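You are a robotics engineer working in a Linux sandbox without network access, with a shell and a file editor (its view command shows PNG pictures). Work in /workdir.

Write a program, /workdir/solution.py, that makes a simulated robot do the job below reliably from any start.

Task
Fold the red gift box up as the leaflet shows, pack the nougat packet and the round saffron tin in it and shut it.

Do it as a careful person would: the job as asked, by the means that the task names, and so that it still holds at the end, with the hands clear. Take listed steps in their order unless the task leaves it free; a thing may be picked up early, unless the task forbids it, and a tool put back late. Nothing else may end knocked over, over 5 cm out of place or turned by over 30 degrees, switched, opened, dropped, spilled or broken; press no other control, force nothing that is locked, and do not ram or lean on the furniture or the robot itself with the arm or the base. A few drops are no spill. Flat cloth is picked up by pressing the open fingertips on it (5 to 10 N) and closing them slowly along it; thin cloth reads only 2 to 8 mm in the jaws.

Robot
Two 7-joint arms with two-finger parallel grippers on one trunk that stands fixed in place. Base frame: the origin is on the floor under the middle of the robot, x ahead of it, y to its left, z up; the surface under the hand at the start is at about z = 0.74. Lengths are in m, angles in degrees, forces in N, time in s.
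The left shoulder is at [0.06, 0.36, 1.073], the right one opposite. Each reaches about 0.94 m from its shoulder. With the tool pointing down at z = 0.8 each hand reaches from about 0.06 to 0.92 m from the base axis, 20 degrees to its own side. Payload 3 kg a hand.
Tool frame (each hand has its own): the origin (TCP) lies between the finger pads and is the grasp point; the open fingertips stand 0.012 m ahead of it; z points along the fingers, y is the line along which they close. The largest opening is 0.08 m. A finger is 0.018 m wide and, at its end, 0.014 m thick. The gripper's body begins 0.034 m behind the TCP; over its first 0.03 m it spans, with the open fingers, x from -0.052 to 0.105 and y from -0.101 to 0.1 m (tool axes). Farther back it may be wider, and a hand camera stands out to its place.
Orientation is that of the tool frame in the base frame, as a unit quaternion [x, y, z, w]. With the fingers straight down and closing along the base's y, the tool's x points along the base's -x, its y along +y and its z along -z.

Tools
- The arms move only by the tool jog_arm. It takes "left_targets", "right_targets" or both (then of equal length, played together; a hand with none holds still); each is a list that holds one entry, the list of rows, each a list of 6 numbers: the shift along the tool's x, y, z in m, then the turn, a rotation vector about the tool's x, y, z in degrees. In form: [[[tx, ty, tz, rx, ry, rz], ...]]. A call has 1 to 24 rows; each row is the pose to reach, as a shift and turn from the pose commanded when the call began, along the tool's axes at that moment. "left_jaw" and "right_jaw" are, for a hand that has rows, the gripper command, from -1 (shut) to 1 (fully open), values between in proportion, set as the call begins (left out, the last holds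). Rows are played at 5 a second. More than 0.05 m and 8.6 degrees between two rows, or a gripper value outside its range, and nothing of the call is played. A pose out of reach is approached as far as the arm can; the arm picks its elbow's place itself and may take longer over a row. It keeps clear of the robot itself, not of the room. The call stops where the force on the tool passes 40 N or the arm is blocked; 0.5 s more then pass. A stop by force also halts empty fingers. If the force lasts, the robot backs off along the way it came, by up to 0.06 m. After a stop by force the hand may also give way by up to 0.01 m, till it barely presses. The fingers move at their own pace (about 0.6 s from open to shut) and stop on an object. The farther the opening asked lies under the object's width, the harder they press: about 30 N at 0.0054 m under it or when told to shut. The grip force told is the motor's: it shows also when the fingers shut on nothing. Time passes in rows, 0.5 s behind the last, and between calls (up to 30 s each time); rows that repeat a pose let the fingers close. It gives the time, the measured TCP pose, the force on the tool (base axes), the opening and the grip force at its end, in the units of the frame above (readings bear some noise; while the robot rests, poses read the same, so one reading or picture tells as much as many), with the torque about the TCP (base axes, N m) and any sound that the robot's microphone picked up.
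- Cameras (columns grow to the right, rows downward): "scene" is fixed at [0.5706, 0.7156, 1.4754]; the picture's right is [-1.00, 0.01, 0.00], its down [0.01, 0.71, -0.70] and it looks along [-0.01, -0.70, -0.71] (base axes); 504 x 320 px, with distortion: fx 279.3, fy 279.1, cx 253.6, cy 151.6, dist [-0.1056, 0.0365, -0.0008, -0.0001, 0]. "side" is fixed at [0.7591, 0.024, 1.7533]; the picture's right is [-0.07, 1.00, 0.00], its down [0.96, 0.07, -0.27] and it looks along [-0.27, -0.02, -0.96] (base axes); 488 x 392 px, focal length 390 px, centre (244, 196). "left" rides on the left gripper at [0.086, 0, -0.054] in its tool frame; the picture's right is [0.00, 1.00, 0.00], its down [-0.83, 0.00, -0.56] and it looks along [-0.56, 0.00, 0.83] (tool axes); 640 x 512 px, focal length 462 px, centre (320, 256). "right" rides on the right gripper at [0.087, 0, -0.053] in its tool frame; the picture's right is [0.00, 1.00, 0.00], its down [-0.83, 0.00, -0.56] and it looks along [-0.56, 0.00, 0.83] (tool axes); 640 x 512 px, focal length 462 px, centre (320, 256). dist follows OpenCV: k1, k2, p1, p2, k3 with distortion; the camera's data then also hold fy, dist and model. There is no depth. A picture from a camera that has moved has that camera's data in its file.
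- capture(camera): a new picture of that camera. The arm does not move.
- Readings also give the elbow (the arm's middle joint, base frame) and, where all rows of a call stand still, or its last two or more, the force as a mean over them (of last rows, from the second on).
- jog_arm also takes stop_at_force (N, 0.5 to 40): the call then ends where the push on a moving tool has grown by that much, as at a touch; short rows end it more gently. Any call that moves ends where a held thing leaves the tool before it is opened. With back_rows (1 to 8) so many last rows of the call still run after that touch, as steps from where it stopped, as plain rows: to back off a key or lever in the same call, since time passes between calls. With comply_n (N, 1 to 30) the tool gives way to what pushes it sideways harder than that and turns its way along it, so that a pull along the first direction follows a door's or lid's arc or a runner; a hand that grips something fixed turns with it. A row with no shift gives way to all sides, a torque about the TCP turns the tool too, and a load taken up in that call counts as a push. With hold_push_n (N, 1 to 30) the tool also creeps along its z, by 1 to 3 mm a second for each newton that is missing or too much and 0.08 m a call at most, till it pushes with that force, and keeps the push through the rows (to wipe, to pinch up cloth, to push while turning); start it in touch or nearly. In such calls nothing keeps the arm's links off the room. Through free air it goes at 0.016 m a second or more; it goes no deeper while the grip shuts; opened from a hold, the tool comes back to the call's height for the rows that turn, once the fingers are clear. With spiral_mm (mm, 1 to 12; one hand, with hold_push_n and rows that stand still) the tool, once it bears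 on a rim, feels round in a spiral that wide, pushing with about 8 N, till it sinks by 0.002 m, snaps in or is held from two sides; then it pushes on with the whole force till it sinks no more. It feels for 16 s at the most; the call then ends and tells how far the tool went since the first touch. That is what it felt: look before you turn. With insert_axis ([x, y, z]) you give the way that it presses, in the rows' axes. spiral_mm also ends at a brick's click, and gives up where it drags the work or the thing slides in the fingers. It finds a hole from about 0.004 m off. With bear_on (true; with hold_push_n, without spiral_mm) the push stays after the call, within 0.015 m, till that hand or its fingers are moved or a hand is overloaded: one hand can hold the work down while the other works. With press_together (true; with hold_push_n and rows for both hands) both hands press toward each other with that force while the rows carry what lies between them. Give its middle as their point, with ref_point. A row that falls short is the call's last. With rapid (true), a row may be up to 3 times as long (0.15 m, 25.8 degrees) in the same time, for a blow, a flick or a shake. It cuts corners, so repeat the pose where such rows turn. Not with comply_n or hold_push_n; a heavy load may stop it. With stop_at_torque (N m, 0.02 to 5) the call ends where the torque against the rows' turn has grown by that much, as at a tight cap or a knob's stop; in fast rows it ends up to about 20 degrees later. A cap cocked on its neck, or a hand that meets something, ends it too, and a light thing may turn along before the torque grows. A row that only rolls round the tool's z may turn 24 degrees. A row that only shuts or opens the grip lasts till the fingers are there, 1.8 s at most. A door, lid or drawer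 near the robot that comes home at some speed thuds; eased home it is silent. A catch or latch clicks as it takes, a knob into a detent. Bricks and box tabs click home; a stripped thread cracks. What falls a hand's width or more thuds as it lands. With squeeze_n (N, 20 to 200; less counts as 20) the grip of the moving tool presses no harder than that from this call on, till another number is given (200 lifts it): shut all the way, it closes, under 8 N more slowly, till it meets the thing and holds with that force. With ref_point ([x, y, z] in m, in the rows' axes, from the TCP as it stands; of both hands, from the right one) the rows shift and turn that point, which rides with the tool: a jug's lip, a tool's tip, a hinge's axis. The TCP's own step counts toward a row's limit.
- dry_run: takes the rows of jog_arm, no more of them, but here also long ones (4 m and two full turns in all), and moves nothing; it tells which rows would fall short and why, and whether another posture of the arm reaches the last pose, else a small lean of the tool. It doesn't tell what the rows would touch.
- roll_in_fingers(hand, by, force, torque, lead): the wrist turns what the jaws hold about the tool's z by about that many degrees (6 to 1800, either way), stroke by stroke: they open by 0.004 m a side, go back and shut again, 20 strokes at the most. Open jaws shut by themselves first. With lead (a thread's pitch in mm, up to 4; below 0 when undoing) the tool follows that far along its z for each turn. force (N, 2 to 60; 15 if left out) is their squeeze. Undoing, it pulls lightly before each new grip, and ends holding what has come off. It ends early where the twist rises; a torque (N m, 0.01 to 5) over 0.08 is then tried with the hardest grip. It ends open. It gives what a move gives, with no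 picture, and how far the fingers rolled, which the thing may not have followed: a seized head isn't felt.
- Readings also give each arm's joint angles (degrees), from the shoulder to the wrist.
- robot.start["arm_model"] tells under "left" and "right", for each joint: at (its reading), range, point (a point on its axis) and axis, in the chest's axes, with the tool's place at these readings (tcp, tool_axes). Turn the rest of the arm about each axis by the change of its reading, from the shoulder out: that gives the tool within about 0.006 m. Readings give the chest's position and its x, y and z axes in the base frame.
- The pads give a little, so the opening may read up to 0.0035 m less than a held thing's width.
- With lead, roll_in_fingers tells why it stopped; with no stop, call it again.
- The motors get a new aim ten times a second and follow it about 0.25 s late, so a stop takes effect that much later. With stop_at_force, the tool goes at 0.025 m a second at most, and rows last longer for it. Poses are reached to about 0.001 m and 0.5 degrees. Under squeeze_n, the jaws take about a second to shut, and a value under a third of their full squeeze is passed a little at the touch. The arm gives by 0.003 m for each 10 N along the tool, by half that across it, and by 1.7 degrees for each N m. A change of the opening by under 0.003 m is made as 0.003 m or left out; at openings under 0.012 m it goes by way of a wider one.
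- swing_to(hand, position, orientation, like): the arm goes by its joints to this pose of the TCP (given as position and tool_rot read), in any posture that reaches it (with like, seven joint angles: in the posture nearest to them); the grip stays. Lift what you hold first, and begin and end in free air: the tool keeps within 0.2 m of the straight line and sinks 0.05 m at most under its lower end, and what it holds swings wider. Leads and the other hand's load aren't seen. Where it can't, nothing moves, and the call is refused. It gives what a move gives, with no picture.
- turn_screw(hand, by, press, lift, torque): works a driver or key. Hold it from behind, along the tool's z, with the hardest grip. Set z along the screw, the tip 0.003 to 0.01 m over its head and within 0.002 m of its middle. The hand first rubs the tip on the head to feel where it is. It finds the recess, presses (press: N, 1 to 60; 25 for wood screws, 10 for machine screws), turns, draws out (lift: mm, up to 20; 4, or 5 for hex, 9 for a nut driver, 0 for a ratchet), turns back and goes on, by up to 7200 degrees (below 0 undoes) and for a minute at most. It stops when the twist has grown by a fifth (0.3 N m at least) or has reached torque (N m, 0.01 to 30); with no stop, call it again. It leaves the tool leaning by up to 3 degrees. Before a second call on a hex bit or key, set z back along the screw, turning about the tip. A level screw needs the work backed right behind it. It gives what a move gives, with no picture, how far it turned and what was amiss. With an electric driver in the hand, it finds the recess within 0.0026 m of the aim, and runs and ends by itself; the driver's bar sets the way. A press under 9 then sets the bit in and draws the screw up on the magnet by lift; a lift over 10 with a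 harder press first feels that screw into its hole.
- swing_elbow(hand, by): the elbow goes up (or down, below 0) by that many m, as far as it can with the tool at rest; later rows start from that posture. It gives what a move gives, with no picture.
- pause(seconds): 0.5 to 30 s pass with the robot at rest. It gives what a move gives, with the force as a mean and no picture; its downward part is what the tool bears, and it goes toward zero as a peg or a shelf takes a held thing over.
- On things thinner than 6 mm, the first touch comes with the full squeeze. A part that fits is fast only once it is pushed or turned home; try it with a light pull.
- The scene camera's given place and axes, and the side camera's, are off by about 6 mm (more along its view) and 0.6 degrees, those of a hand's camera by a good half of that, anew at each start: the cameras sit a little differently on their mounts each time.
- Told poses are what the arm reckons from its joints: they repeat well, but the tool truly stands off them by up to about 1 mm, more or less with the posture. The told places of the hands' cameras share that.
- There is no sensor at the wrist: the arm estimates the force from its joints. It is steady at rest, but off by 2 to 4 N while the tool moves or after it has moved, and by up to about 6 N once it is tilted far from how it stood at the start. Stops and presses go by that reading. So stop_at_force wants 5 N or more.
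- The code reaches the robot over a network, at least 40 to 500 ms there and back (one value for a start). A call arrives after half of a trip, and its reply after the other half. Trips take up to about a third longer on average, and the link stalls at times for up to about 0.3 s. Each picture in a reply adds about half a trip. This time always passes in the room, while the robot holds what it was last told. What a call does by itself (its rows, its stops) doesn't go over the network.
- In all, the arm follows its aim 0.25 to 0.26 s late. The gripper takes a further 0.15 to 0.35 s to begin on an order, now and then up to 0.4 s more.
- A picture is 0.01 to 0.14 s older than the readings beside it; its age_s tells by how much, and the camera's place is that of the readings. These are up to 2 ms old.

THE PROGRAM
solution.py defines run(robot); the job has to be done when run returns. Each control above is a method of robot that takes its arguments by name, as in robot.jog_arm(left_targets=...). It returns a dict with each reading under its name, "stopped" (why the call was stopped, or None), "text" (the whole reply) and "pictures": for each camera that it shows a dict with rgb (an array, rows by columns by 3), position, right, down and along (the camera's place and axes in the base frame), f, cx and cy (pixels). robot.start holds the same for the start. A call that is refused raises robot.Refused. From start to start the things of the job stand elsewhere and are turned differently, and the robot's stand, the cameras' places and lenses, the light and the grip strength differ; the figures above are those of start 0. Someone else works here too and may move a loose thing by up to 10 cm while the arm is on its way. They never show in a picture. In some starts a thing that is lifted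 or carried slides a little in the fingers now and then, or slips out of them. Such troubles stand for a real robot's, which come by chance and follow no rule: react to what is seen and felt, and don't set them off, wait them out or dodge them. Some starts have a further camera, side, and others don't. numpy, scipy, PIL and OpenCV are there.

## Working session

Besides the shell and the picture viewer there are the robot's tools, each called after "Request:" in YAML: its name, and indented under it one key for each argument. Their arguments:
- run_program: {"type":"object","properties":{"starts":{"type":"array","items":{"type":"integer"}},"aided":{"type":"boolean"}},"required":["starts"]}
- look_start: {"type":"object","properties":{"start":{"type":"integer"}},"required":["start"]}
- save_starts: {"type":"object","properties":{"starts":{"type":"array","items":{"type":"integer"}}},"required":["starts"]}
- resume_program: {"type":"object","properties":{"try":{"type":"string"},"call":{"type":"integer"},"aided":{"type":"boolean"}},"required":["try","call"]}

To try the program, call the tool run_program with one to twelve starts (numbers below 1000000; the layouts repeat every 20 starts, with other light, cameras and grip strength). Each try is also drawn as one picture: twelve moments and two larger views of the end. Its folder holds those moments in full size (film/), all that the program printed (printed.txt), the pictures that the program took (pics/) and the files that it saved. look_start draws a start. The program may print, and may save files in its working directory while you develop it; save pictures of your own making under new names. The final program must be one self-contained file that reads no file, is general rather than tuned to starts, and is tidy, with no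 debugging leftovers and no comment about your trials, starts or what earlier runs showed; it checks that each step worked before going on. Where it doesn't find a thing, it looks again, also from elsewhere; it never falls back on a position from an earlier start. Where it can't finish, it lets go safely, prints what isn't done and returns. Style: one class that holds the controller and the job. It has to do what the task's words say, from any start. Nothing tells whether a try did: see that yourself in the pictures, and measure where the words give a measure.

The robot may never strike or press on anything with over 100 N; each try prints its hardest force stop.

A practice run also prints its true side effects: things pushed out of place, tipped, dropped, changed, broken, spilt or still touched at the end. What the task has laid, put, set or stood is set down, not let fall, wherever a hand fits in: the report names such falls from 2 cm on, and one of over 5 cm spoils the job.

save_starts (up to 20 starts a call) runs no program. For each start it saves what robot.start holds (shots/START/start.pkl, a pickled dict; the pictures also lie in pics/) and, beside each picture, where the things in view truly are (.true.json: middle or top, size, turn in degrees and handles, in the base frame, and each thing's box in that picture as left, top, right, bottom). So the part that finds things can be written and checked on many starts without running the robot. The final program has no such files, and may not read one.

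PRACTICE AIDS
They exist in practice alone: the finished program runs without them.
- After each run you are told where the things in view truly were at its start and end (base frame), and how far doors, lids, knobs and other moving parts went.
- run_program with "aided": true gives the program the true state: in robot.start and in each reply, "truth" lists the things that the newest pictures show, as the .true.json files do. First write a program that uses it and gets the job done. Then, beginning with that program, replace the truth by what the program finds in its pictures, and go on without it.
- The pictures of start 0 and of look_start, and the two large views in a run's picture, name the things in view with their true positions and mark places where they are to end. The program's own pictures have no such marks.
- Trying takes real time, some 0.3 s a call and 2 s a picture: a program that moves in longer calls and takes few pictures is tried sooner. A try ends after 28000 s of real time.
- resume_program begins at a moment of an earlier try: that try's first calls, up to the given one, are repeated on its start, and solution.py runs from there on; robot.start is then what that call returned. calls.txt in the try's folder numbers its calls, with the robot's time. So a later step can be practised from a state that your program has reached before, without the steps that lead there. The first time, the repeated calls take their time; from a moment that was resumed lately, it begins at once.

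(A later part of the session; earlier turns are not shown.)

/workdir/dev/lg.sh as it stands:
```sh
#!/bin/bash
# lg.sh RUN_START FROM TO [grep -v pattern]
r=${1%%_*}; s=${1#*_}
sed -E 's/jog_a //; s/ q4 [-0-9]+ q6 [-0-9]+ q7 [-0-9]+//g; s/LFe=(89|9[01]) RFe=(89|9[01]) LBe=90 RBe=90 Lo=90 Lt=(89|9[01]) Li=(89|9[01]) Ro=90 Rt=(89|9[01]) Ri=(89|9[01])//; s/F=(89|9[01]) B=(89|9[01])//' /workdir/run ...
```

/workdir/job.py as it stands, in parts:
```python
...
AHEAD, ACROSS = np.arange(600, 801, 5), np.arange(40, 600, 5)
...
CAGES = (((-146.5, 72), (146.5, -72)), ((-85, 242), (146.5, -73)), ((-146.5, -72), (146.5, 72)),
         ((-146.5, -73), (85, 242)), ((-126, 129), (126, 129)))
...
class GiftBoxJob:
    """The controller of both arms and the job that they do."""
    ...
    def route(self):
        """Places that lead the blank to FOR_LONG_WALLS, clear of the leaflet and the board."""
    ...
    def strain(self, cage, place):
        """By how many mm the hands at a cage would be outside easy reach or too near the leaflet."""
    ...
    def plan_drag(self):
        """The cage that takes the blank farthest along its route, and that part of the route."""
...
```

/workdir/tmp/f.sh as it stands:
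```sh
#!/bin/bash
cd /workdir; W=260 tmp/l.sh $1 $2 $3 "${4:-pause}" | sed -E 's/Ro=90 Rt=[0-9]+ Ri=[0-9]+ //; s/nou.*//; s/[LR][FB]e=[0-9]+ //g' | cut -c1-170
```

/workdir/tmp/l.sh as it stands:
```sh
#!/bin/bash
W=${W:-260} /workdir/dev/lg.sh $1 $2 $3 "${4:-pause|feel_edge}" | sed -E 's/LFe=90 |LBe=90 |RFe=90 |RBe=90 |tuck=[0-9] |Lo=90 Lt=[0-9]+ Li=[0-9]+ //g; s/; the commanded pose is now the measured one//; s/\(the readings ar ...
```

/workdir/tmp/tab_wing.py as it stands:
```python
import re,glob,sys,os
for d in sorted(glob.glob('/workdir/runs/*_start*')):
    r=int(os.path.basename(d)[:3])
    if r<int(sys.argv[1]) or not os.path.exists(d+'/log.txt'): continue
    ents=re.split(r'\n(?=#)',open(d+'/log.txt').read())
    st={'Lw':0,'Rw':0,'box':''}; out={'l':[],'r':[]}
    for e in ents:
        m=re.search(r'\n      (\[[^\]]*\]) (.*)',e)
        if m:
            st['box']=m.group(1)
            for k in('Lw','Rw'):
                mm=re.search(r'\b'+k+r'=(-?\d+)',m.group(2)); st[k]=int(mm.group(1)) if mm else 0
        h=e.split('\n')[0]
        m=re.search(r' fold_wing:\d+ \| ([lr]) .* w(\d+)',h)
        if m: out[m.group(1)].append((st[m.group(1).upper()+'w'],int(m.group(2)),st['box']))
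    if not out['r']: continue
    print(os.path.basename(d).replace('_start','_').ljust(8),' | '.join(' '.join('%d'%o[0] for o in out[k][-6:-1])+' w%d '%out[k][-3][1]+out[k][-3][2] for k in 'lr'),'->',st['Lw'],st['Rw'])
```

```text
truly, at the start (base frame, m): red gift box middle [0.565, 0.16, 0.741], turned -143.0 degrees; nougat packet middle [0.543, -0.199, 0.759], turned 14.0 degrees; red gift box inside top [0.567, 0.157, 0.742], turned -143.0 degrees; round saffron tin middle [0.572, -0.292, 0.758], turned 26.0 degrees; red gift box left outer wall middle [0.658, 0.23, 0.741], turned to -0.0 degrees (shut 90.0, open 0.0); gift board middle [0.557, -0.242, 0.744], turned 18.0 degrees; red gift box left front ear middle [0.6, 0.293, 0.741], turned to -0.0 degrees (shut 90.0, open 0.0); red gift box front wall middle [0.513, 0.229, 0.741], turned to 0.0 degrees (shut 90.0, open 0.0); red gift box left wall top middle [0.685, 0.25, 0.741], turned to 0.0 degrees (shut 90.0, open 0.0); red gift box left back ear middle [0.703, 0.157, 0.741], turned to 0.0 degrees (shut 90.0, open 0.0); red gift box left inner wall middle [0.711, 0.27, 0.741], turned to 0.0 degrees (shut 90.0, open 0.0); red gift box back wall middle [0.617, 0.09, 0.741], turned to -0.0 degrees (shut 90.0, open 0.0); red gift box right front ear middle [0.427, 0.163, 0.741], turned to -0.0 degrees (shut 90.0, open 0.0); red gift box right outer wall middle [0.471, 0.089, 0.741], turned to -0.0 degrees (shut 90.0, open 0.0); red gift box right back ear middle [0.53, 0.026, 0.741], turned to 0.0 degrees (shut 90.0, open 0.0); red gift box left lid wing middle [0.75, 0.082, 0.741], turned to 0.0 degrees (shut 90.0, open 0.0)
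truly, at the end (base frame, m): red gift box middle [0.489, 0.211, 0.741], turned -90.0 degrees; nougat packet middle [0.477, 0.094, 0.75], turned -1.0 degrees; red gift box inside top [0.493, 0.211, 0.742], turned -90.0 degrees; red gift box tuck flap middle [0.544, 0.211, 0.941], turned to 2.9 degrees (shut 90.0, open 0.0); red gift box lid middle [0.546, 0.211, 0.858], turned to 1.0 degrees (shut 90.0, open 0.0); red gift box left lid wing middle [0.545, 0.312, 0.859], turned to 1.0 degrees (shut 90.0, open 0.0); red gift box right lid wing middle [0.546, 0.11, 0.859], turned to 0.0 degrees (shut 90.0, open 0.0); red gift box left wall top middle [0.489, 0.295, 0.803], turned to 89.1 degrees (shut 90.0, open 0.0); red gift box right wall top middle [0.489, 0.127, 0.803], turned to 88.9 degrees (shut 90.0, open 0.0); red gift box front wall middle [0.433, 0.211, 0.772], turned to 90.2 degrees (shut 90.0, open 0.0); red gift box back wall middle [0.546, 0.211, 0.772], turned to 89.3 degrees (shut 90.0, open 0.0); red gift box left inner wall middle [0.489, 0.292, 0.773], turned to 90.2 degrees (shut 90.0, open 0.0); red gift box right inner wall middle [0.489, 0.13, 0.773], turned to 90.5 degrees (shut 90.0, open 0.0); red gift box left front ear middle [0.458, 0.295, 0.77], turned to 89.5 degrees (shut 90.0, open 0.0); red gift box left outer wall middle [0.489, 0.297, 0.772], turned to 89.6 degrees (shut 90.0, open 0.0); red gift box right front ear middle [0.458, 0.127, 0.77], turned to 89.5 degrees (shut 90.0, open 0.0)
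truly, parts that move: red gift box left outer wall turns from 90 (shut) to 0 (open) degrees: -0 at the start, -0.6 to 90.5 on the way, 89.6 at the end; red gift box left front ear turns from 90 (shut) to 0 (open) degrees: -0 at the start, -17.8 to 161.3 on the way, 89.5 at the end; red gift box front wall turns from 90 (shut) to 0 (open) degrees: 0 at the start, 0 to 145.7 on the way, 90.2 at the end; red gift box left wall top turns from 90 (shut) to 0 (open) degrees: 0 at the start, -0.4 to 90.1 on the way, 89.1 at the end; red gift box left back ear turns from 90 (shut) to 0 (open) degrees: 0 at the start, -21.2 to 155.7 on the way, 89.5 at the end; red gift box left inner wall turns from 90 (shut) to 0 (open) degrees: 0 at the start, 0 to 140.6 on the way, 90.2 at the end; red gift box back wall turns from 90 (shut) to 0 (open) degrees: -0 at the start, -0 to 149.5 on the way, 89.3 at the end; red gift box right front ear turns from 90 (shut) to 0 (open) degrees: -0 at the start, -17.8 to 162.5 on the way, 89.5 at the end
STOP 420 ['take_gift:1014', 'pack:1092'] stopped in row 1 (right hand): the force on the tool changed by as much as was asked; the 
Looking again: stopped in row 1 (right hand): the force on the tool changed by as much as was asked; the commanded pose now lies on the row's line, as far along as the tool got
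STOP 451 ['set_down:1071', 'make_room:1084', 'pack:1091'] stopped in row 2 (right hand): the force on the tool changed by as much as was asked; the 
Looking again: stopped in row 5 (right hand): the held thing left the tool; the commanded pose is now the measured one
Looking again: stopped in row 15 (right hand): the held thing left the tool; the commanded pose is now the measured one
Looking again: the nougat packet is no longer where it was
Looking again: the nougat packet is no longer where it was
Looking again: the nougat packet is no longer where it was
TROUBLE pack the nougat packet does not get into the box
== 574 t899 end [+3 -1 +0] F=90 B=89 tuck=3 LFe=90 RFe=90 LBe=90 RBe=90 Lo=90 Lt=89 Li=90 Ro=90 Rt=89 Ri=90 nou[120 -13  10] rou[531  91  18]

start 4: the program ran to its end; ended at 852 s after 451 calls; force stops 1, the hardest at 40 N; side effects: none; picture: runs/115_start4/film.png
truly, at the start (base frame, m): red gift box middle [0.469, 0.129, 0.741], turned -33.0 degrees; nougat packet middle [0.623, -0.387, 0.759], turned -169.0 degrees; red gift box inside top [0.471, 0.132, 0.742], turned -33.0 degrees; round saffron tin middle [0.598, -0.293, 0.758], turned -157.0 degrees; red gift box right back ear middle [0.606, 0.142, 0.741], turned to 0.0 degrees (shut 90.0, open 0.0); red gift box right lid wing middle [0.648, 0.22, 0.741], turned to 0.0 degrees (shut 90.0, open 0.0); red gift box back wall middle [0.516, 0.202, 0.741], turned to -0.0 degrees (shut 90.0, open 0.0); red gift box right outer wall middle [0.567, 0.065, 0.741], turned to -0.0 degrees (shut 90.0, open 0.0); red gift box right wall top middle [0.595, 0.047, 0.741], turned to 0.0 degrees (shut 90.0, open 0.0); red gift box lid middle [0.563, 0.274, 0.741], turned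 to 0.0 degrees (shut 90.0, open 0.0); red gift box right inner wall middle [0.623, 0.029, 0.741], turned to 0.0 degrees (shut 90.0, open 0.0); gift board middle [0.611, -0.343, 0.744], turned -165.0 degrees; red gift box tuck flap middle [0.608, 0.343, 0.741], turned to -0.0 degrees (shut 90.0, open 0.0); red gift box right front ear middle [0.514, -0.002, 0.741], turned to -0.0 degrees (shut 90.0, open 0.0); red gift box left lid wing middle [0.479, 0.33, 0.741], turned to 0.0 degrees (shut 90.0, open 0.0); red gift box left back ear middle [0.425, 0.259, 0.741], turned to 0.0 degrees (shut 90.0, open 0.0)
truly, at the end (base frame, m): red gift box middle [0.484, 0.209, 0.741], turned -93.0 degrees; nougat packet middle [0.492, 0.241, 0.752], turned 176.0 degrees; red gift box inside top [0.488, 0.209, 0.742], turned -93.0 degrees; round saffron tin middle [0.48, 0.182, 0.751], turned -161.0 degrees; red gift box left wall top middle [0.489, 0.293, 0.803], turned to 91.9 degrees (shut 90.0, open 0.0); red gift box right wall top middle [0.479, 0.126, 0.803], turned to 91.5 degrees (shut 90.0, open 0.0); red gift box left lid wing middle [0.488, 0.286, 0.778], turned to 92.7 degrees (shut 90.0, open 0.0); red gift box left front ear middle [0.457, 0.295, 0.771], turned to 89.5 degrees (shut 90.0, open 0.0); red gift box left outer wall middle [0.489, 0.295, 0.772], turned to 89.6 degrees (shut 90.0, open 0.0); red gift box left inner wall middle [0.489, 0.29, 0.772], turned to 87.5 degrees (shut 90.0, open 0.0); red gift box lid middle [0.484, 0.209, 0.801], turned to 91.2 degrees (shut 90.0, open 0.0); red gift box right front ear middle [0.447, 0.128, 0.771], turned to 89.5 degrees (shut 90.0, open 0.0); red gift box right lid wing middle [0.479, 0.133, 0.778], turned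 to 92.1 degrees (shut 90.0, open 0.0); red gift box left back ear middle [0.519, 0.291, 0.77], turned to 89.5 degrees (shut 90.0, open 0.0); red gift box right outer wall middle [0.479, 0.124, 0.772], turned to 89.6 degrees (shut 90.0, open 0.0); red gift box right inner wall middle [0.479, 0.129, 0.772], turned to 87.9 degrees (shut 90.0, open 0.0)
truly, parts that move: red gift box right back ear turns from 90 (shut) to 0 (open) degrees: 0 at the start, -24.1 to 155 on the way, 89.5 at the end; red gift box right lid wing turns from 90 (shut) to 0 (open) degrees: 0 at the start, 0 to 160 on the way, 92.1 at the end; red gift box back wall turns from 90 (shut) to 0 (open) degrees: -0 at the start, -0 to 150.6 on the way, 90.9 at the end; red gift box right outer wall turns from 90 (shut) to 0 (open) degrees: -0 at the start, -0.5 to 90.5 on the way, 89.6 at the end; red gift box right wall top turns from 90 (shut) to 0 (open) degrees: 0 at the start, -0.4 to 92.3 on the way, 91.5 at the end; red gift box lid turns from 90 (shut) to 0 (open) degrees: 0 at the start, -24 to 91.5 on the way, 91.2 at the end; red gift box right inner wall turns from 90 (shut) to 0 (open) degrees: 0 at the start, 0 to 141.3 on the way, 87.9 at the end; red gift box tuck flap turns from 90 (shut) to 0 (open) degrees: -0 at the start, -36 to 120.9 on the way, 88.3 at the end
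STOP 254 ['click_tabs:922', 'fold_side_wall:954', 'insist:326'] stopped in row 3 (left hand): the force on the tool passed its limit at 40 N (the readings
== 451 t852 end [+0 -1 +1] F=89 B=91 lid=91 tuck=88 LFe=90 RFe=90 LBe=90 RBe=90 Lo=90 Lt=92 Li=88 Ro=90 Rt=92 Ri=88 Lw=93 Rw=92 nou[-32   5  12] rou[27 -3 11]
```

```bash
cd /workdir; python tmp/tab_wing.py 115; python tmp/tab_lid.py 115 1 8
```

```text
115_111  131 126 136 158 91 w10 [+2 -0 -0] | 136 131 143 168 93 w8 [+1 -0 -0] -> 90 92
115_17   128 126 140 160 90 w10 [+2 -1 -0] | 129 126 141 160 91 w10 [-2 -3 -1] -> 90 91
115_208  134 129 142 163 93 w10 [+1 -1 -0] | 132 129 142 163 94 w10 [-0 -1 +1] -> 93 94
115_210  127 127 143 161 93 w10 [+1 -0 -1] | 126 125 138 164 92 w8 [-2 -0 +0] -> 93 92
115_212  128 126 142 163 92 w8 [+2 -2 +0] | 131 130 142 172 93 w6 [+2 -2 +0] -> 92 93
115_214  125 126 139 160 90 w10 [+2 -1 -0] | 132 132 144 162 94 w10 [+2 -1 -0] -> 90 94
115_221  127 126 140 172 92 w5 [+1 -0 +0] | 131 127 141 160 92 w10 [-3 -3 -2] -> 91 92
115_226  127 126 138 165 93 w8 [+2 -0 +0] | 132 130 145 168 93 w8 [+2 -0 +0] -> 93 93
115_242  128 126 140 162 94 w9 [+2 -1 -0] | 133 129 143 159 93 w11 [-2 -4 -1] -> 94 92
115_4    131 130 142 172 93 w6 [-1 +2 +0] | 131 127 139 160 92 w10 [-1 +2 +0] -> 93 92
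115_111  W90,93 -8/48 -21/123 -7/68 | -8/103(0,3) -9/109(3,2) 4/120(0,1) 64/123(0,0) 69/109(-1,1) 73/102(1,1) 88/91(1,2) [+1 +1 -0]
115_17   W90,91 -9/50 -24/123 -8/72 | -10/103(1,1) -9/109(2,1) 4/122(2,0) 64/125(-1,0) 70/106(0,1) 74/102(0,0) 88/92(0,0) [-4 -1 -0]
115_208  W93,94 -9/48 -29/120 -12/70 | -16/104(-1,-2) -9/107(3,-1) 8/118(0,-1) 64/119(1,-2) 69/104(1,-1) 74/102(1,-3) 88/92(1,-1) [-1 +2 -0]
115_210  W93,92 -9/48 -21/122 -7/70 | -8/100(1,4) -8/108(1,2) 6/120(2,4) 64/122(2,3) 69/104(0,2) 73/102(1,2) 88/92(0,3) [-4 +2 +0]
115_212  W92,93 -10/49 -20/125 -8/73 | -9/102(-1,2) -9/108(1,2) 5/121(-1,2) 64/123(-3,-1) 69/108(-1,1) 73/102(-2,1) 88/92(-2,3) [+3 -0 +0]
115_214  W90,94 -9/48 -19/123 -7/67 | -9/100(1,1) -8/108(1,1) 4/120(-1,0) 64/124(1,0) 68/109(1,2) 72/103(0,-1) 87/92(0,1) [+2 +0 -0]
115_221  W91,92 -8/49 -23/122 -8/68 | -10/103(1,2) -9/108(1,3) 4/122(0,3) 64/124(1,3) 68/111(-1,4) 73/102(-1,2) 88/92(0,4) [-3 -0 +0]
115_226  W93,93 -8/48 -21/124 -7/68 | -9/103(0,1) -8/109(0,3) 5/121(2,2) 64/122(0,2) 68/107(0,1) 73/103(1,1) 88/92(0,0) [+3 +1 +0]
115_242  W94,93 -8/48 -22/123 -7/66 | -9/102(-1,2) -8/109(0,2) 4/121(-3,2) 62/132(-2,0) 66/126(-2,2) 71/103(-1,2) 87/93(-2,3) [-1 -7 -0]
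115_4    W93,92 -9/48 -24/121 -8/70 | -10/98(-1,2) -9/104(-1,2) 8/115(1,2) 65/114(2,1) 69/104(2,1) 72/103(-1,1) 86/93(0,1) [-2 +4 +0]
```

```bash
cd /workdir; cat src/d_fetch.py
```

```text
    # ---- Bringing the flat blank to where both arms reach it ----

    def hover(self, goals):
        """Takes upright hands to poses in free air, turning each the way its wrist allows."""
        def azimuth(rotation):
            return (np.degrees(np.arctan2(rotation[1, 0], rotation[0, 0])) - 45) % 360 + 45

        self.move({hand: [((self.aim[hand][0] + position) / 2,
                           fingers_down((azimuth(self.aim[hand][1]) + azimuth(rotation)) / 2)),
                          (position, rotation)]
                   for hand, (position, rotation) in goals.items()}, jaw=0)

    def locate_blank(self):
        """Finds the flat blank, looking again from above where the first pictures are not enough."""
        for ahead, apart in ((None, None), (480, 220), (400, 380), (600, 300)):
            if ahead:
                self.hover({hand: (np.array([ahead, 60 - hand * apart, 340.0]),
                                   fingers_down(180 + 45 * hand)) for hand in NAME})
            views = self.look(LEFT, RIGHT, "scene")
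            match, self.box = self.search(views, OUTLINE, [*OUTLINE, OUTLINE[0]], range(-180, 180, 3))
            if match > 0.45 and self.fit_box(views[:2], BLANK_EDGES) > 40:
                return
        raise Trouble("the flat box is not to be seen")

    def locate_leaflet(self):
        """Notes for each y of ACROSS the x at which something other than the blank covers the mat."""
        self.hover({hand: (np.array([500, 280 - hand * 140, 340.0]), fingers_down(180)) for hand in NAME})
        table = grid(AHEAD, ACROSS, 0)[:, :, 0]
        mat = sum(self.sample(view, view["mat"], table) for view in self.look(LEFT, RIGHT))
        covered = (mat < 0.5).astype(np.uint8)
        blank = (to_base(self.box, at_height(OUTLINE, 0)) - table[0, 0])[:, 1::-1] / 5
        cv2.fillPoly(covered, [blank.round().astype(np.int32)], 0)
        covered = binary_opening(covered, np.ones((4, 4)))
        foot = np.where(covered.any(axis=0), AHEAD[covered.argmax(axis=0)] - 12, AHEAD[-1])
        self.leaflet = (foot + np.abs(ACROSS - ACROSS[:, None])).min(axis=1)

    def room(self, place, points):
        """How far in front of the leaflet's sloping face these points of a frame are, at the least."""
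        x, y, z = to_base(place, points).T
        return (np.interp(y, ACROSS, self.leaflet) + 0.7 * z - x).min()

    def clear_of_leaflet(self, place, points):
        return place[0] - np.clip(15 - self.room(place, points), 0, 40), place[1], place[2]

    def confirm_blank(self):
        known = np.array(self.box)
        if self.fit_box(self.look(LEFT, RIGHT), BLANK_EDGES) < 20 or np.abs(self.box - known).max() > 8:
            raise Trouble("the flat box is no longer where it was")

    def route(self):
        """Places that lead the blank to FOR_LONG_WALLS, clear of the leaflet and the board."""
        def excess(place):
            return np.array([max(0, 25 - self.room(place, corners)),
                             min(0, to_base(place, corners)[:, 1].min() - RIGHT_LIMIT), 0])

        start, corners = np.array(self.box), at_height(OUTLINE, 0)
        way = self.clear_of_leaflet(FOR_LONG_WALLS, AROUND_LONG_WALLS) - start
        way[2] = wrapped(way[2])
        count = int(max(np.hypot(*way[:2]) / 8, abs(way[2]) / 3)) + 1
        places = []
        for share in np.linspace(0, 1, count + 1):
            place = start + share * way
            allowed = np.abs(excess(start)) * max(0, 1 - 1.5 * share)
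            places.append(place - excess(place) + np.clip(excess(place), -allowed, allowed))
        return places

    def strain(self, cage, place):
        """By how many mm the hands at a cage would be outside easy reach or too near the leaflet."""
        spots = at_height(cage, 0)
        left, right = to_base(place, spots)[:, :2]
        slant = np.degrees(np.arctan2(abs(left[0] - right[0]), left[1] - right[1]))
        reach = np.linalg.norm(left - SHOULDER[LEFT]), np.linalg.norm(right - SHOULDER[RIGHT])
        room = min(self.room(place, spot + AROUND_HAND) for spot in spots)
        return max(360 - min(reach), max(reach) - 770, 350 - min(left[0], right[0]), 3 * (slant - 50),
                   8 * (15 - room))

    def plan_drag(self):
        """The cage that takes the blank farthest along its route, and that part of the route."""
        places = self.route()
        strains = np.array([[self.strain(cage, place) for place in places] for cage in CAGES])
        limit = max(0, strains.min(axis=0).max() + 10)
        lengths = np.cumprod(strains <= limit, axis=1).sum(axis=1)
        best = max(range(len(CAGES)), key=lambda i: (lengths[i], -strains[i, :lengths[i] or 1].max()))
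        return CAGES[best], places[:lengths[best]]

    def drag_blank(self):
        """Sets a fingertip into two opposite corners of the blank and slides it between them."""
        cage, places = self.plan_drag()
        middle_yaw = places[len(places) // 2][2]
        turns = {hand: fingers_down(0 if abs(wrapped(middle_yaw - 235 - 25 * hand)) < 90 else 180)
                 for hand in NAME}
        low = dict.fromkeys(NAME, 0.0)

        def spots(*stations):
            ways = {hand: [] for hand in NAME}
            for hand, spot, other in zip(NAME, np.array(cage), np.array(cage[::-1])):
                for gap, z, frame in stations:
                    point = at_height(spot + gap * np.sign(spot - other), z + low[hand])
                    ways[hand].append(self.pose(point, turns[hand], frame=frame))
            return ways

        self.hover({hand: way[0] for hand, way in spots((8, 140, None)).items()})
        with suppress(Trouble):
            for height in (40, 6):
                self.confirm_blank()
                self.move(spots((8, height, None)), step=20, jolts=0)
            for first in range(0, len(places), 9):
                for hand, (pose,) in spots((1 if first else 8, 0, None)).items():
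                    low[hand] += self.feel_mat(hand, pose)
                self.move(spots((1 if first else 8, 0, None)))
                stretch = places[first:first + 9]
                self.move(spots(*[(1, 0, place) for place in stretch]), step=4.5, turn=5, jolts=2)
                self.box = tuple(stretch[-1])
        self.move({hand: [self.shifted(hand, (0, 0, z)) for z in (5, 160)] for hand in NAME}, jaw=0)

    def survey_blank(self):
        """Looks at the blank from three sides with each hand, for its place and the cameras'."""
        x, y = np.clip(self.box[:2], (420, 0), (570, 300))
        views = []
        for swivel in (-60, 0, 60):
            self.hover({LEFT: (np.array([x + 10, y + 135, 180]), fingers_down(160 + swivel)),
                        RIGHT: (np.array([x + 10, y - 135, 180]), fingers_down(260 - swivel))})
            views += self.look(LEFT, RIGHT)
        return self.fit_box(views, BLANK_EDGES, reaches=(14, 10, 7, 4), calibrate=True) > 300

    def fetch_blank(self):
        for attempt in range(10):
            self.mount_error = {}
            self.locate_blank()
            self.locate_leaflet()
            if self.survey_blank():
                off = self.box - self.route()[-1]
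                if np.hypot(*off[:2]) < 15 + 2 * attempt and abs(off[2]) < 5 + attempt / 2:
                    return
                self.drag_blank()
        raise Trouble("the flat box does not come to where both hands reach it")

    def pin_blank(self):
        """Takes up the posture for folding, with the left hand holding the base down."""
        self.swing(LEFT, self.pose((0, 60, 200), fingers_down(90, 20)), POSTURE[LEFT])
        self.swing(RIGHT, self.pose((27, -140, 200), fingers_down(0)), POSTURE[RIGHT])
        self.hold_base()
        self.go(RIGHT, self.pose((27, -138, 150), fingers_down(0)), jaw=0)
        self.confirm_blank()
```

```bash
cd /workdir; W=190 tmp/l.sh 115_219 1 110 "pause" | cut -c1-175
```

```text
#2 locate_blank:497 left
#3 locate_blank:497 right
#4 locate_blank:497 scene match 0.89 fit 117 [521.9 269.8 9.9] [+3 +5 +0]
#5 hover:486 l p[5 151 340] F[0 0 -1] w0 r p[-43 -125 340] F[2 -3 2] w0 [+3 +5 +0]
#7 locate_leaflet:507 left
#8 locate_leaflet:507 right leaflet [800 798 773 768 768 763 763 758 753 753 748 748 743 783] goal [450. 242.2 -38. ]
#9 hover:486 l p[33 131 179] F[-2 0 0] w0 r p[-14 -135 181] F[1 0 1] w0
#11 survey_blank:601 left
#12 survey_blank:601 right
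#13 hover:486 l p[33 131 180] F[-1 0 0] w0 r p[-14 -135 181] F[2 -1 2] w0
#15 survey_blank:601 left
#16 survey_blank:601 right
#17 hover:486 l p[33 131 180] F[0 0 0] w0 r p[-14 -135 180] F[2 -1 0] w0
#19 survey_blank:601 left
#20 survey_blank:601 right fit 686 [524.5 275. 10. ] [-0 +0 -0] l [4.2 3.4 1.4 2. 1.8 -1.2] r [-0.9 -0.6 -1.4 -1.3 3.5 -1.7]
#21 hover:486 l p[93 249 152] F[0 -1 1] w0 r p[-155 -82 153] F[2 -2 0] w0 [-0 +0 -0]
#23 confirm_blank:525 left
#24 confirm_blank:525 right fit 129 [524.4 275.1 9.9] [-0 -0 +0]
#25 drag_blank:584 l p[93 249 52] F[-1 -1 0] w0 r p[-154 -81 52] F[1 -2 1] w0 [-0 -0 +0]
#27 confirm_blank:525 left
#28 confirm_blank:525 right fit 68 [523.9 275. 9.9] [+0 +0 +0]
#29 drag_blank:584 l p[93 249 19] F[-1 0 1] w0 r p[-155 -81 19] F[2 -2 1] w0 [+0 +0 +0]
#30 feel_mat:314 l p[93 249 12] F[-4 1 6] w0
#31 feel_mat:314 r p[-155 -81 13] F[1 -2 5] w0
#32 drag_blank:588 l p[93 249 12] F[-2 1 2] w0 r p[-155 -81 14] F[2 -1 1] w0
#33 drag_blank:590 l p[130 190 13] F[1 1 0] w0 r p[-197 -30 13] F[0 -1 0] w0 [-26 -8 -16]
#34 drag_blank:592 l p[85 243 172] F[-1 1 -1] w0 r p[-148 -74 173] F[2 -1 -1] w0 [+5 +3 +4]
#36 locate_blank:497 left
#37 locate_blank:497 right
#38 locate_blank:497 scene match 0.89 fit 139 [496.3 260.7 -6. ] [+3 +2 +0]
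#39 hover:486 l p[-13 159 339] F[0 1 -1] w0 r p[17 -120 340] F[2 -1 0] w0 [+3 +2 +0]
#41 locate_leaflet:507 left
#42 locate_leaflet:507 right leaflet [800 798 773 768 768 763 763 758 753 753 748 748 743 783] goal [450. 242.2 -38. ]
#43 hover:486 l p[-4 135 180] F[1 0 1] w0 r p[25 -133 180] F[3 -1 1] w0
#45 survey_blank:601 left
#46 survey_blank:601 right
#47 hover:486 l p[-4 135 180] F[0 -1 1] w0 r p[24 -133 181] F[3 -2 2] w0
#49 survey_blank:601 left
#50 survey_blank:601 right
#51 hover:486 l p[-4 135 180] F[-1 0 1] w0 r p[24 -133 180] F[1 -1 0] w0
#53 survey_blank:601 left
#54 survey_blank:601 right fit 728 [500. 261.9 -5.4] [-1 +0 -1] l [4.3 3.8 1.4 2.8 1.3 -0.5] r [-0.5 -1. -1.2 -1.4 2.7 -1.3]
#55 hover:486 l p[93 250 152] F[0 1 0] w0 r p[-155 -81 153] F[3 0 1] w0 [-1 +0 -1]
#57 confirm_blank:525 left
#58 confirm_blank:525 right fit 128 [499.6 262.1 -5.5] [-1 -0 -0]
#59 drag_blank:584 l p[93 250 52] F[1 -1 0] w0 r p[-155 -80 53] F[2 -2 2] w0 [-1 -0 -0]
#61 confirm_blank:525 left
#62 confirm_blank:525 right fit 63 [499. 262.2 -5.6] [+0 -0 -0]
#63 drag_blank:584 l p[93 249 18] F[0 0 1] w0 r p[-155 -81 18] F[3 -2 2] w0 [+0 -0 -0]
#64 feel_mat:314 l p[94 250 12] F[-1 1 4] w0
#65 feel_mat:314 r p[-155 -81 13] F[2 -3 4] w0
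#66 drag_blank:588 l p[93 250 12] F[0 2 1] w0 r p[-155 -81 14] F[3 -1 1] w0
#67 drag_blank:590 l p[94 235 12] F[0 1 1] w0 r p[-154 -70 13] F[2 -2 -1] w0
#68 drag_blank:592 l p[86 243 172] F[1 -1 -1] w0 r p[-147 -74 173] F[2 -2 0] w0 [+3 +3 +2]
#70 locate_blank:497 left
#71 locate_blank:497 right
#72 locate_blank:497 scene match 0.89 fit 149 [495.8 260.3 -6.1] [+3 +2 +0]
#73 hover:486 l p[-13 159 340] F[0 0 0] w0 r p[17 -120 340] F[1 -1 1] w0 [+3 +2 +0]
#75 locate_leaflet:507 left
#76 locate_leaflet:507 right leaflet [800 798 773 768 768 763 763 758 758 753 753 748 743 783] goal [450. 242.2 -38. ]
#77 hover:486 l p[-4 135 180] F[0 0 0] w0 r p[24 -133 180] F[1 1 1] w0
#79 survey_blank:601 left
#80 survey_blank:601 right
#81 hover:486 l p[-4 135 180] F[-1 -1 0] w0 r p[24 -133 181] F[0 0 1] w0
#83 survey_blank:601 left
#84 survey_blank:601 right
#85 hover:486 l p[-4 135 180] F[-1 0 0] w0 r p[24 -133 180] F[1 -1 1] w0
#87 survey_blank:601 left
#88 survey_blank:601 right fit 731 [500. 262.2 -5.4] [-1 -0 -1] l [4.4 3.7 1.5 2.6 1.6 -0.7] r [-0.4 -0.6 -1.1 -1.4 2.6 -1.3]
#89 hover:486 l p[93 250 151] F[0 0 0] w0 r p[-155 -81 152] F[2 -1 0] w0 [-1 -0 -1]
#91 confirm_blank:525 left
#92 confirm_blank:525 right fit 127 [499.9 262.3 -5.5] [-1 -0 -0]
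#93 drag_blank:584 l p[93 250 53] F[1 0 0] w0 r p[-155 -81 53] F[2 -2 2] w0 [-1 -0 -0]
#95 confirm_blank:525 left
#96 confirm_blank:525 right fit 62 [499.2 262.2 -5.6] [-0 -0 -0]
#97 drag_blank:584 l p[93 250 18] F[0 -1 1] w0 r p[-155 -81 19] F[2 -2 1] w0 [-0 -0 -0]
#98 feel_mat:314 l p[93 250 12] F[-1 -2 5] w0
#99 feel_mat:314 r p[-155 -81 13] F[1 -3 3] w0
#100 drag_blank:588 l p[93 250 12] F[0 -2 1] w0 r p[-155 -81 14] F[1 -1 0] w0
#101 drag_blank:590 l p[94 235 12] F[-1 -1 0] w0 r p[-155 -70 14] F[0 -1 1] w0
#102 drag_blank:592 l p[86 243 172] F[0 -1 0] w0 r p[-147 -74 174] F[3 -1 0] w0 [+3 +3 +2]
#104 locate_blank:497 left
#105 locate_blank:497 right
#106 locate_blank:497 scene match 0.89 fit 157 [495.6 260.1 -6.1] [+3 +2 +0]
#107 hover:486 l p[-13 159 340] F[0 -1 -1] w0 r p[17 -119 341] F[2 -1 1] w0 [+3 +2 +0]
#109 locate_leaflet:507 left
#110 locate_leaflet:507 right leaflet [800 798 773 768 768 763 763 758 753 753 748 748 743 783] goal [450. 242.2 -38. ]
```

```bash
cd /workdir; ls dev tmp/*.py | paste -sd' ' | cut -c1-1500; cat > tmp/plan1.py <<'EOF'
import sys; sys.path.insert(0,'/workdir')
from job import *
np.set_printoptions(precision=0,suppress=True,linewidth=200)
j=GiftBoxJob.__new__(GiftBoxJob)
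j.leaflet=np.interp(ACROSS,ACROSS[::8],[800,798,773,768,768,763,763,758,753,753,748,748,743,783])
for j.box in ((524,275,10),(500,262,-5.4)):
    P=j.route(); print(np.array(P).T)
    for c in CAGES: print(np.array([j.strain(c,p) for p in P]),c)
    c,p=j.plan_drag(); print(c,len(p))
EOF
python tmp/plan1.py
```

```text
tmp/c2.py tmp/c3.py tmp/c4.py tmp/c5.py tmp/cal.py tmp/chain.py tmp/ck.py tmp/col.py tmp/d1.py tmp/d2.py tmp/d3.py tmp/dry.py tmp/dry2.py tmp/e1.py tmp/ed.py tmp/g.py tmp/g2.py tmp/g3.py tmp/g4.py tmp/g5.py tmp/g6.py tmp/g7.py tmp/harness_stub.py tmp/it.py tmp/it2.py tmp/jumps.py tmp/k1.py tmp/lf.py tmp/lf2.py tmp/lf3.py tmp/map.py tmp/outl.py tmp/ov.py tmp/p.py tmp/q1.py tmp/reach.py tmp/spots.py tmp/sw.py tmp/t.py tmp/t1.py tmp/t2.py tmp/tab.py tmp/tab_lid.py tmp/tab_wing.py tmp/v.py  dev: __pycache__ build.py dry.py fake.py geom.py h.py kin.py l2.sh lg.sh lib.py ops.py out.sh show.py vis.py
[[524. 520. 515. 511. 507. 502. 498. 494. 489. 485. 480. 476. 472. 467. 463. 459. 454. 450.]
 [275. 273. 271. 268. 266. 264. 262. 260. 258. 255. 253. 251. 249. 247. 245. 242. 240. 242.]
 [ 10.   7.   4.   2.  -1.  -4.  -7. -10. -13. -15. -18. -21. -24. -27. -30. -32. -35. -38.]]
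[86. 74. 63. 57. 58. 58. 59. 59. 58. 57. 56. 55. 53. 51. 48. 46. 43. 40.] ((-146.5, 72), (146.5, -72))
[  86.   74.   62.   50.   38.   25.   13.    0.  -12.  -25.  -38.  -50.  -63.  -76.  -89. -101. -114. -123.] ((-85, 242), (146.5, -73))
[229. 220. 212. 203. 195. 186. 178. 169. 161. 152. 144. 135. 127. 118. 110. 103. 109. 115.] ((-146.5, -72), (146.5, 72))
[311. 303. 294. 286. 277. 269. 260. 252. 243. 235. 230. 225. 219. 213. 206. 199. 192. 187.] ((-146.5, -73), (85, 242))
[197. 192. 188. 183. 177. 171. 165. 159. 152. 144. 137. 128. 120. 111. 102.  93.  83.  76.] ((-126, 129), (126, 129))
[169. 177. 185. 194. 202. 211. 219. 228. 236. 245. 253. 262. 270. 279. 287. 296. 304. 313.] ((146.5, -72), (-146.5, 72))
[251. 260. 268. 276. 285. 293. 302. 310. 319. 327. 336. 344. 353. 361. 370. 378. 387. 385.] ((146.5, -73), (-85, 242))
[ 11.  20.  28.  37.  45.  54.  62.  71.  79.  88.  96. 105. 113. 122. 130. 139. 147. 155.] ((146.5, 72), (-146.5, -72))
[-42. -33. -25. -16.  -8.  -1.   6.  13.  20.  26.  32.  37.  42.  46.  50.  56.  64.  73.] ((85, 242), (-146.5, -73))
[ 90.  98. 107. 115. 124. 132. 141. 149. 158. 166. 175. 183. 192. 200. 209. 217. 226. 234.] ((126, 129), (-126, 129))
((85, 242), (-146.5, -73)) 8
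[[500. 495. 491. 486. 482. 477. 473. 468. 464. 459. 455. 450.]
 [262. 260. 258. 255. 253. 251. 249. 247. 245. 242. 240. 242.]
 [ -5.  -8. -11. -14. -17. -20. -23. -26. -29. -32. -35. -38.]]
[59. 59. 59. 58. 57. 55. 53. 51. 49. 46. 43. 40.] ((-146.5, 72), (146.5, -72))
[  19.    6.   -7.  -21.  -34.  -47.  -60.  -74.  -87. -100. -113. -123.] ((-85, 242), (146.5, -73))
[182. 173. 165. 156. 147. 138. 129. 120. 111. 103. 108. 115.] ((-146.5, -72), (146.5, 72))
[265. 256. 247. 238. 231. 226. 220. 214. 207. 200. 192. 187.] ((-146.5, -73), (85, 242))
[168. 161. 154. 146. 139. 130. 122. 113. 103.  93.  83.  76.] ((-126, 129), (126, 129))
[215. 224. 232. 241. 250. 259. 268. 277. 286. 295. 304. 313.] ((146.5, -72), (-146.5, 72))
[297. 306. 315. 324. 333. 342. 351. 359. 368. 377. 386. 385.] ((146.5, -73), (-85, 242))
[ 58.  67.  75.  84.  93. 102. 111. 120. 129. 138. 147. 155.] ((146.5, 72), (-146.5, -72))
[ 3. 10. 17. 24. 30. 35. 41. 45. 50. 55. 64. 73.] ((85, 242), (-146.5, -73))
[136. 145. 154. 163. 172. 181. 190. 198. 207. 216. 225. 234.] ((126, 129), (-126, 129))
((85, 242), (-146.5, -73)) 2
```

```bash
cd /workdir; W=200 tmp/l.sh 115_216 405 575 "pause|locate_box" | sed -E 's/Ro=90 Rt=[0-9]+ Ri=[0-9]+ //; s/[LR][FB]e=[0-9]+ //g; s/F=90 B=89 //' | cut -c1-185 | head -90
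```

```text
#406 find_gift:985 right spot 0.18 [544.8 -198.8 195. ] [-1.8 -0.2]
#407 find_gift:984 r p[403 -20 330] F[-2 -2 1] w68
#409 find_gift:985 right spot 0.25 [574.9 -292.6 180. ] [-2.9 0.6]
#410 find_gift:984 r p[403 -20 330] F[-2 -2 1] w68
#412 find_gift:985 right spot 0.18 [544.8 -198.8 195. ] [-1.8 -0.2]
#413 take_gift:1007 r p[414 44 120] F[-1 -1 3] w68
#415 sight_gift:996 right spot 0.31 [544.4 -198.5 195. ] [-1.4 -0.5]
#416 take_gift:1011 r p[414 44 61] F[-2 0 2] w68 [+2 -1 +0] nou[443 59 19] rou[505 82 18]
#418 sight_gift:996 right spot 0.26 [548.2 -229.7 195. ] [0.8 -0.3]
#419 take_gift:1013 r p[445 47 58] F[-3 0 2] w68
#420 take_gift:1014 r p[445 48 39] F[-2 -2 3] w68 >> stopped in row 1 (right hand): the force on the tool changed by as much as was asked; the commanded pose now lies on the row's line,
#421 rise:320 r p[446 47 190] F[-2 -2 0] w68
#425 packed:1062 r p[1 -23 143] F[-2 -3 2] w68 [+2 -1 -0] nou[443 59 19] rou[505 82 18]
#427 packed:1063 right spot 0.08 [445.3 184.8 90. ] [103.7 -414.8]
#431 find_gift:984 r p[403 -20 330] F[-2 -2 1] w68
#433 find_gift:985 right spot 0.19 [549.7 -229.6 195. ] [-0.7 -0.4]
#434 find_gift:984 r p[403 -20 330] F[-1 -2 2] w68
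#436 find_gift:985 right spot 0.23 [574.2 -292.6 180. ] [-2.2 0.6]
#437 find_gift:984 r p[403 -20 330] F[-1 -2 2] w68
#439 find_gift:985 right spot 0.24 [574.2 -292.6 105. ] [-2.2 0.6]
#440 take_gift:1007 r p[505 83 120] F[-1 -2 2] w68
#442 sight_gift:996 right spot 0.53 [572.4 -290.9 105. ] [-0.4 -1.1]
#443 take_gift:1011 r p[503 81 62] F[-2 -1 3] w68
#445 sight_gift:996 right spot 0.44 [572.7 -292. 105. ] [-0.7 0. ]
#446 take_gift:1013 r p[504 82 58] F[-2 -1 4] w68
#447 take_gift:1014 r p[504 81 30] F[-2 -1 1] w68
#448 take_gift:1015 r p[504 82 30] F[-2 -1 1] w50
#449 take_gift:1016 r p[504 81 65] F[-2 -1 0] w50 [+2 -1 -0] nou[443 59 19] rou[506 82 53]
#450 make_room:1083 r p[529 90 64] F[-4 -2 0] w50 [+2 -1 -0] nou[443 59 19] rou[530 90 52]
#451 set_down:1071 r p[529 90 29] F[-4 -3 3] w50 >> stopped in row 2 (right hand): the force on the tool changed by as much as was asked; the commanded pose now lies on the row's line, 
#452 set_down:1072 r p[529 90 29] F[-3 -3 2] w56
#453 rise:320 r p[529 90 190] F[-1 -1 1] w56
#454 find_gift:984 r p[402 -20 330] F[0 -1 1] w68
#456 find_gift:985 right spot 0.19 [550.4 -229.6 195. ] [-1.4 -0.4]
#457 take_gift:1007 r p[445 49 120] F[-1 -2 1] w68
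#459 sight_gift:996 right spot 0.32 [550. -228.6 195. ] [-1. -1.4]
#460 take_gift:1011 r p[444 49 62] F[-2 -1 1] w68
#462 sight_gift:996 right spot 0.27 [548.2 -229. 195. ] [0.8 -1. ]
#463 take_gift:1013 r p[445 48 58] F[-3 -2 1] w68
#464 take_gift:1014 r p[445 48 30] F[-3 -3 1] w68
#465 take_gift:1015 r p[445 48 30] F[-3 -2 1] w48
#466 take_gift:1016 r p[446 48 65] F[-2 -1 -2] w48 [+2 -1 -0] nou[443 59 54] rou[530 90 18]
#467 put_gift:1029 r p[355 14 70] F[-1 -1 2] w24 >> stopped in row 5 (right hand): the held thing left the tool [+2 -1 -0] nou[399 38 19] rou[530 90 
#468 rise:320 r p[356 14 190] F[-3 -1 0] w0
#472 packed:1062 r p[0 -25 142] F[-1 -3 2] w0 [+1 -1 -0] nou[398 38 19] rou[529 90 18]
#474 packed:1063 right spot 0.08 [444.7 185.3 90. ] [83.3 -371.3]
#478 find_gift:984 r p[402 -20 330] F[-2 -3 1] w68 [+2 -1 -0] nou[399 38 19] rou[530 90 18]
#480 find_gift:985 right spot 0.17 [528. -186.2 195. ] [0. 0.2]
#481 find_gift:984 r p[402 -20 331] F[-2 -2 1] w68
#483 find_gift:985 right spot 0.28 [582.6 -318.5 180. ] [-2.6 1.5]
#484 find_gift:984 r p[402 -20 331] F[-2 -2 1] w68
#486 find_gift:985 right spot 0.17 [528.7 -186.2 195. ] [-0.7 0.2]
#487 take_gift:1007 r p[402 28 120] F[-4 -1 3] w68
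#489 sight_gift:996 right spot 0.31 [529.7 -185.2 195. ] [-1.7 -0.8]
#490 take_gift:1011 r p[401 29 62] F[-2 -2 2] w68
#492 sight_gift:996 right spot 0.28 [527.9 -185.6 195. ] [0.1 -0.4]
#493 take_gift:1013 r p[400 27 58] F[-2 -1 3] w68
#494 take_gift:1014 r p[401 27 30] F[-4 -3 3] w68
#495 take_gift:1015 r p[401 27 30] F[-4 -3 3] w48
#496 take_gift:1016 r p[401 27 65] F[-3 0 -1] w48 [+2 -1 -0] nou[399 38 54] rou[530 90 18]
#497 put_gift:1029 r p[91 -21 107] F[-1 -1 0] w30 >> stopped in row 15 (right hand): the held thing left the tool [+2 -1 -0] nou[119 -13 10] rou[530 
#498 rise:320 r p[91 -21 190] F[-3 -1 0] w0
#502 packed:1062 r p[1 -24 142] F[-3 -3 2] w0 [+3 -1 +0] nou[120 -13 10] rou[531 91 18]
#504 packed:1063 right spot 0.09 [448.2 132.8 96. ] [28.8 -38.8]
#508 find_gift:984 r p[404 -20 330] F[-3 -1 0] w68
#510 find_gift:985 right spot 0.15 [474.1 37.1 180. ] [2.9 56.9]
#511 find_gift:984 r p[404 -20 330] F[-2 -1 1] w68
#513 find_gift:985 right spot 0.27 [582.6 -318.5 180. ] [-2.6 1.5]
#514 find_gift:984 r p[404 -20 330] F[-2 -1 1] w68
#516 find_gift:985 right spot 0.15 [474.1 37.1 180. ] [2.9 56.9]
#517 take_gift:1007 r p[176 -27 120] F[-2 -3 2] w68
#519 sight_gift:996 right spot 0.11 [477.9 47.9 183. ] [-0.9 46.1]
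#520 rise:320 r p[177 -27 190] F[-2 -2 1] w68
#524 packed:1062 r p[0 -25 142] F[0 -1 1] w68
#526 packed:1063 right spot 0.09 [448.2 132.9 96. ] [28.8 -38.9]
#530 find_gift:984 r p[403 -20 330] F[-4 -2 3] w68
#532 find_gift:985 right spot 0.15 [474.1 37.1 180. ] [2.9 56.9]
#533 find_gift:984 r p[404 -20 330] F[-4 -2 3] w68
#535 find_gift:985 right spot 0.26 [582.6 -318.5 180. ] [-2.6 1.5]
#536 find_gift:984 r p[404 -20 330] F[-4 -2 3] w68
#538 find_gift:985 right spot 0.16 [474.1 37.1 180. ] [2.9 56.9]
#539 take_gift:1007 r p[177 -27 119] F[-2 0 2] w68
#541 sight_gift:996 right spot 0.11 [477.9 47.9 183. ] [-0.9 46.1]
#542 rise:320 r p[177 -27 190] F[-2 -4 -1] w68
#546 packed:1062 r p[0 -25 141] F[-1 -2 1] w68
#548 packed:1063 right spot 0.09 [448.3 132.9 96. ] [28.7 -38.9]
#552 find_gift:984 r p[405 -20 329] F[-1 -3 1] w68
#554 find_gift:985 right spot 0.15 [474.1 37.1 180. ] [2.9 56.9]
#555 find_gift:984 r p[404 -20 330] F[-1 -3 1] w68
#557 find_gift:985 right spot 0.29 [582.6 -318.5 180. ] [-2.6 1.5]
```

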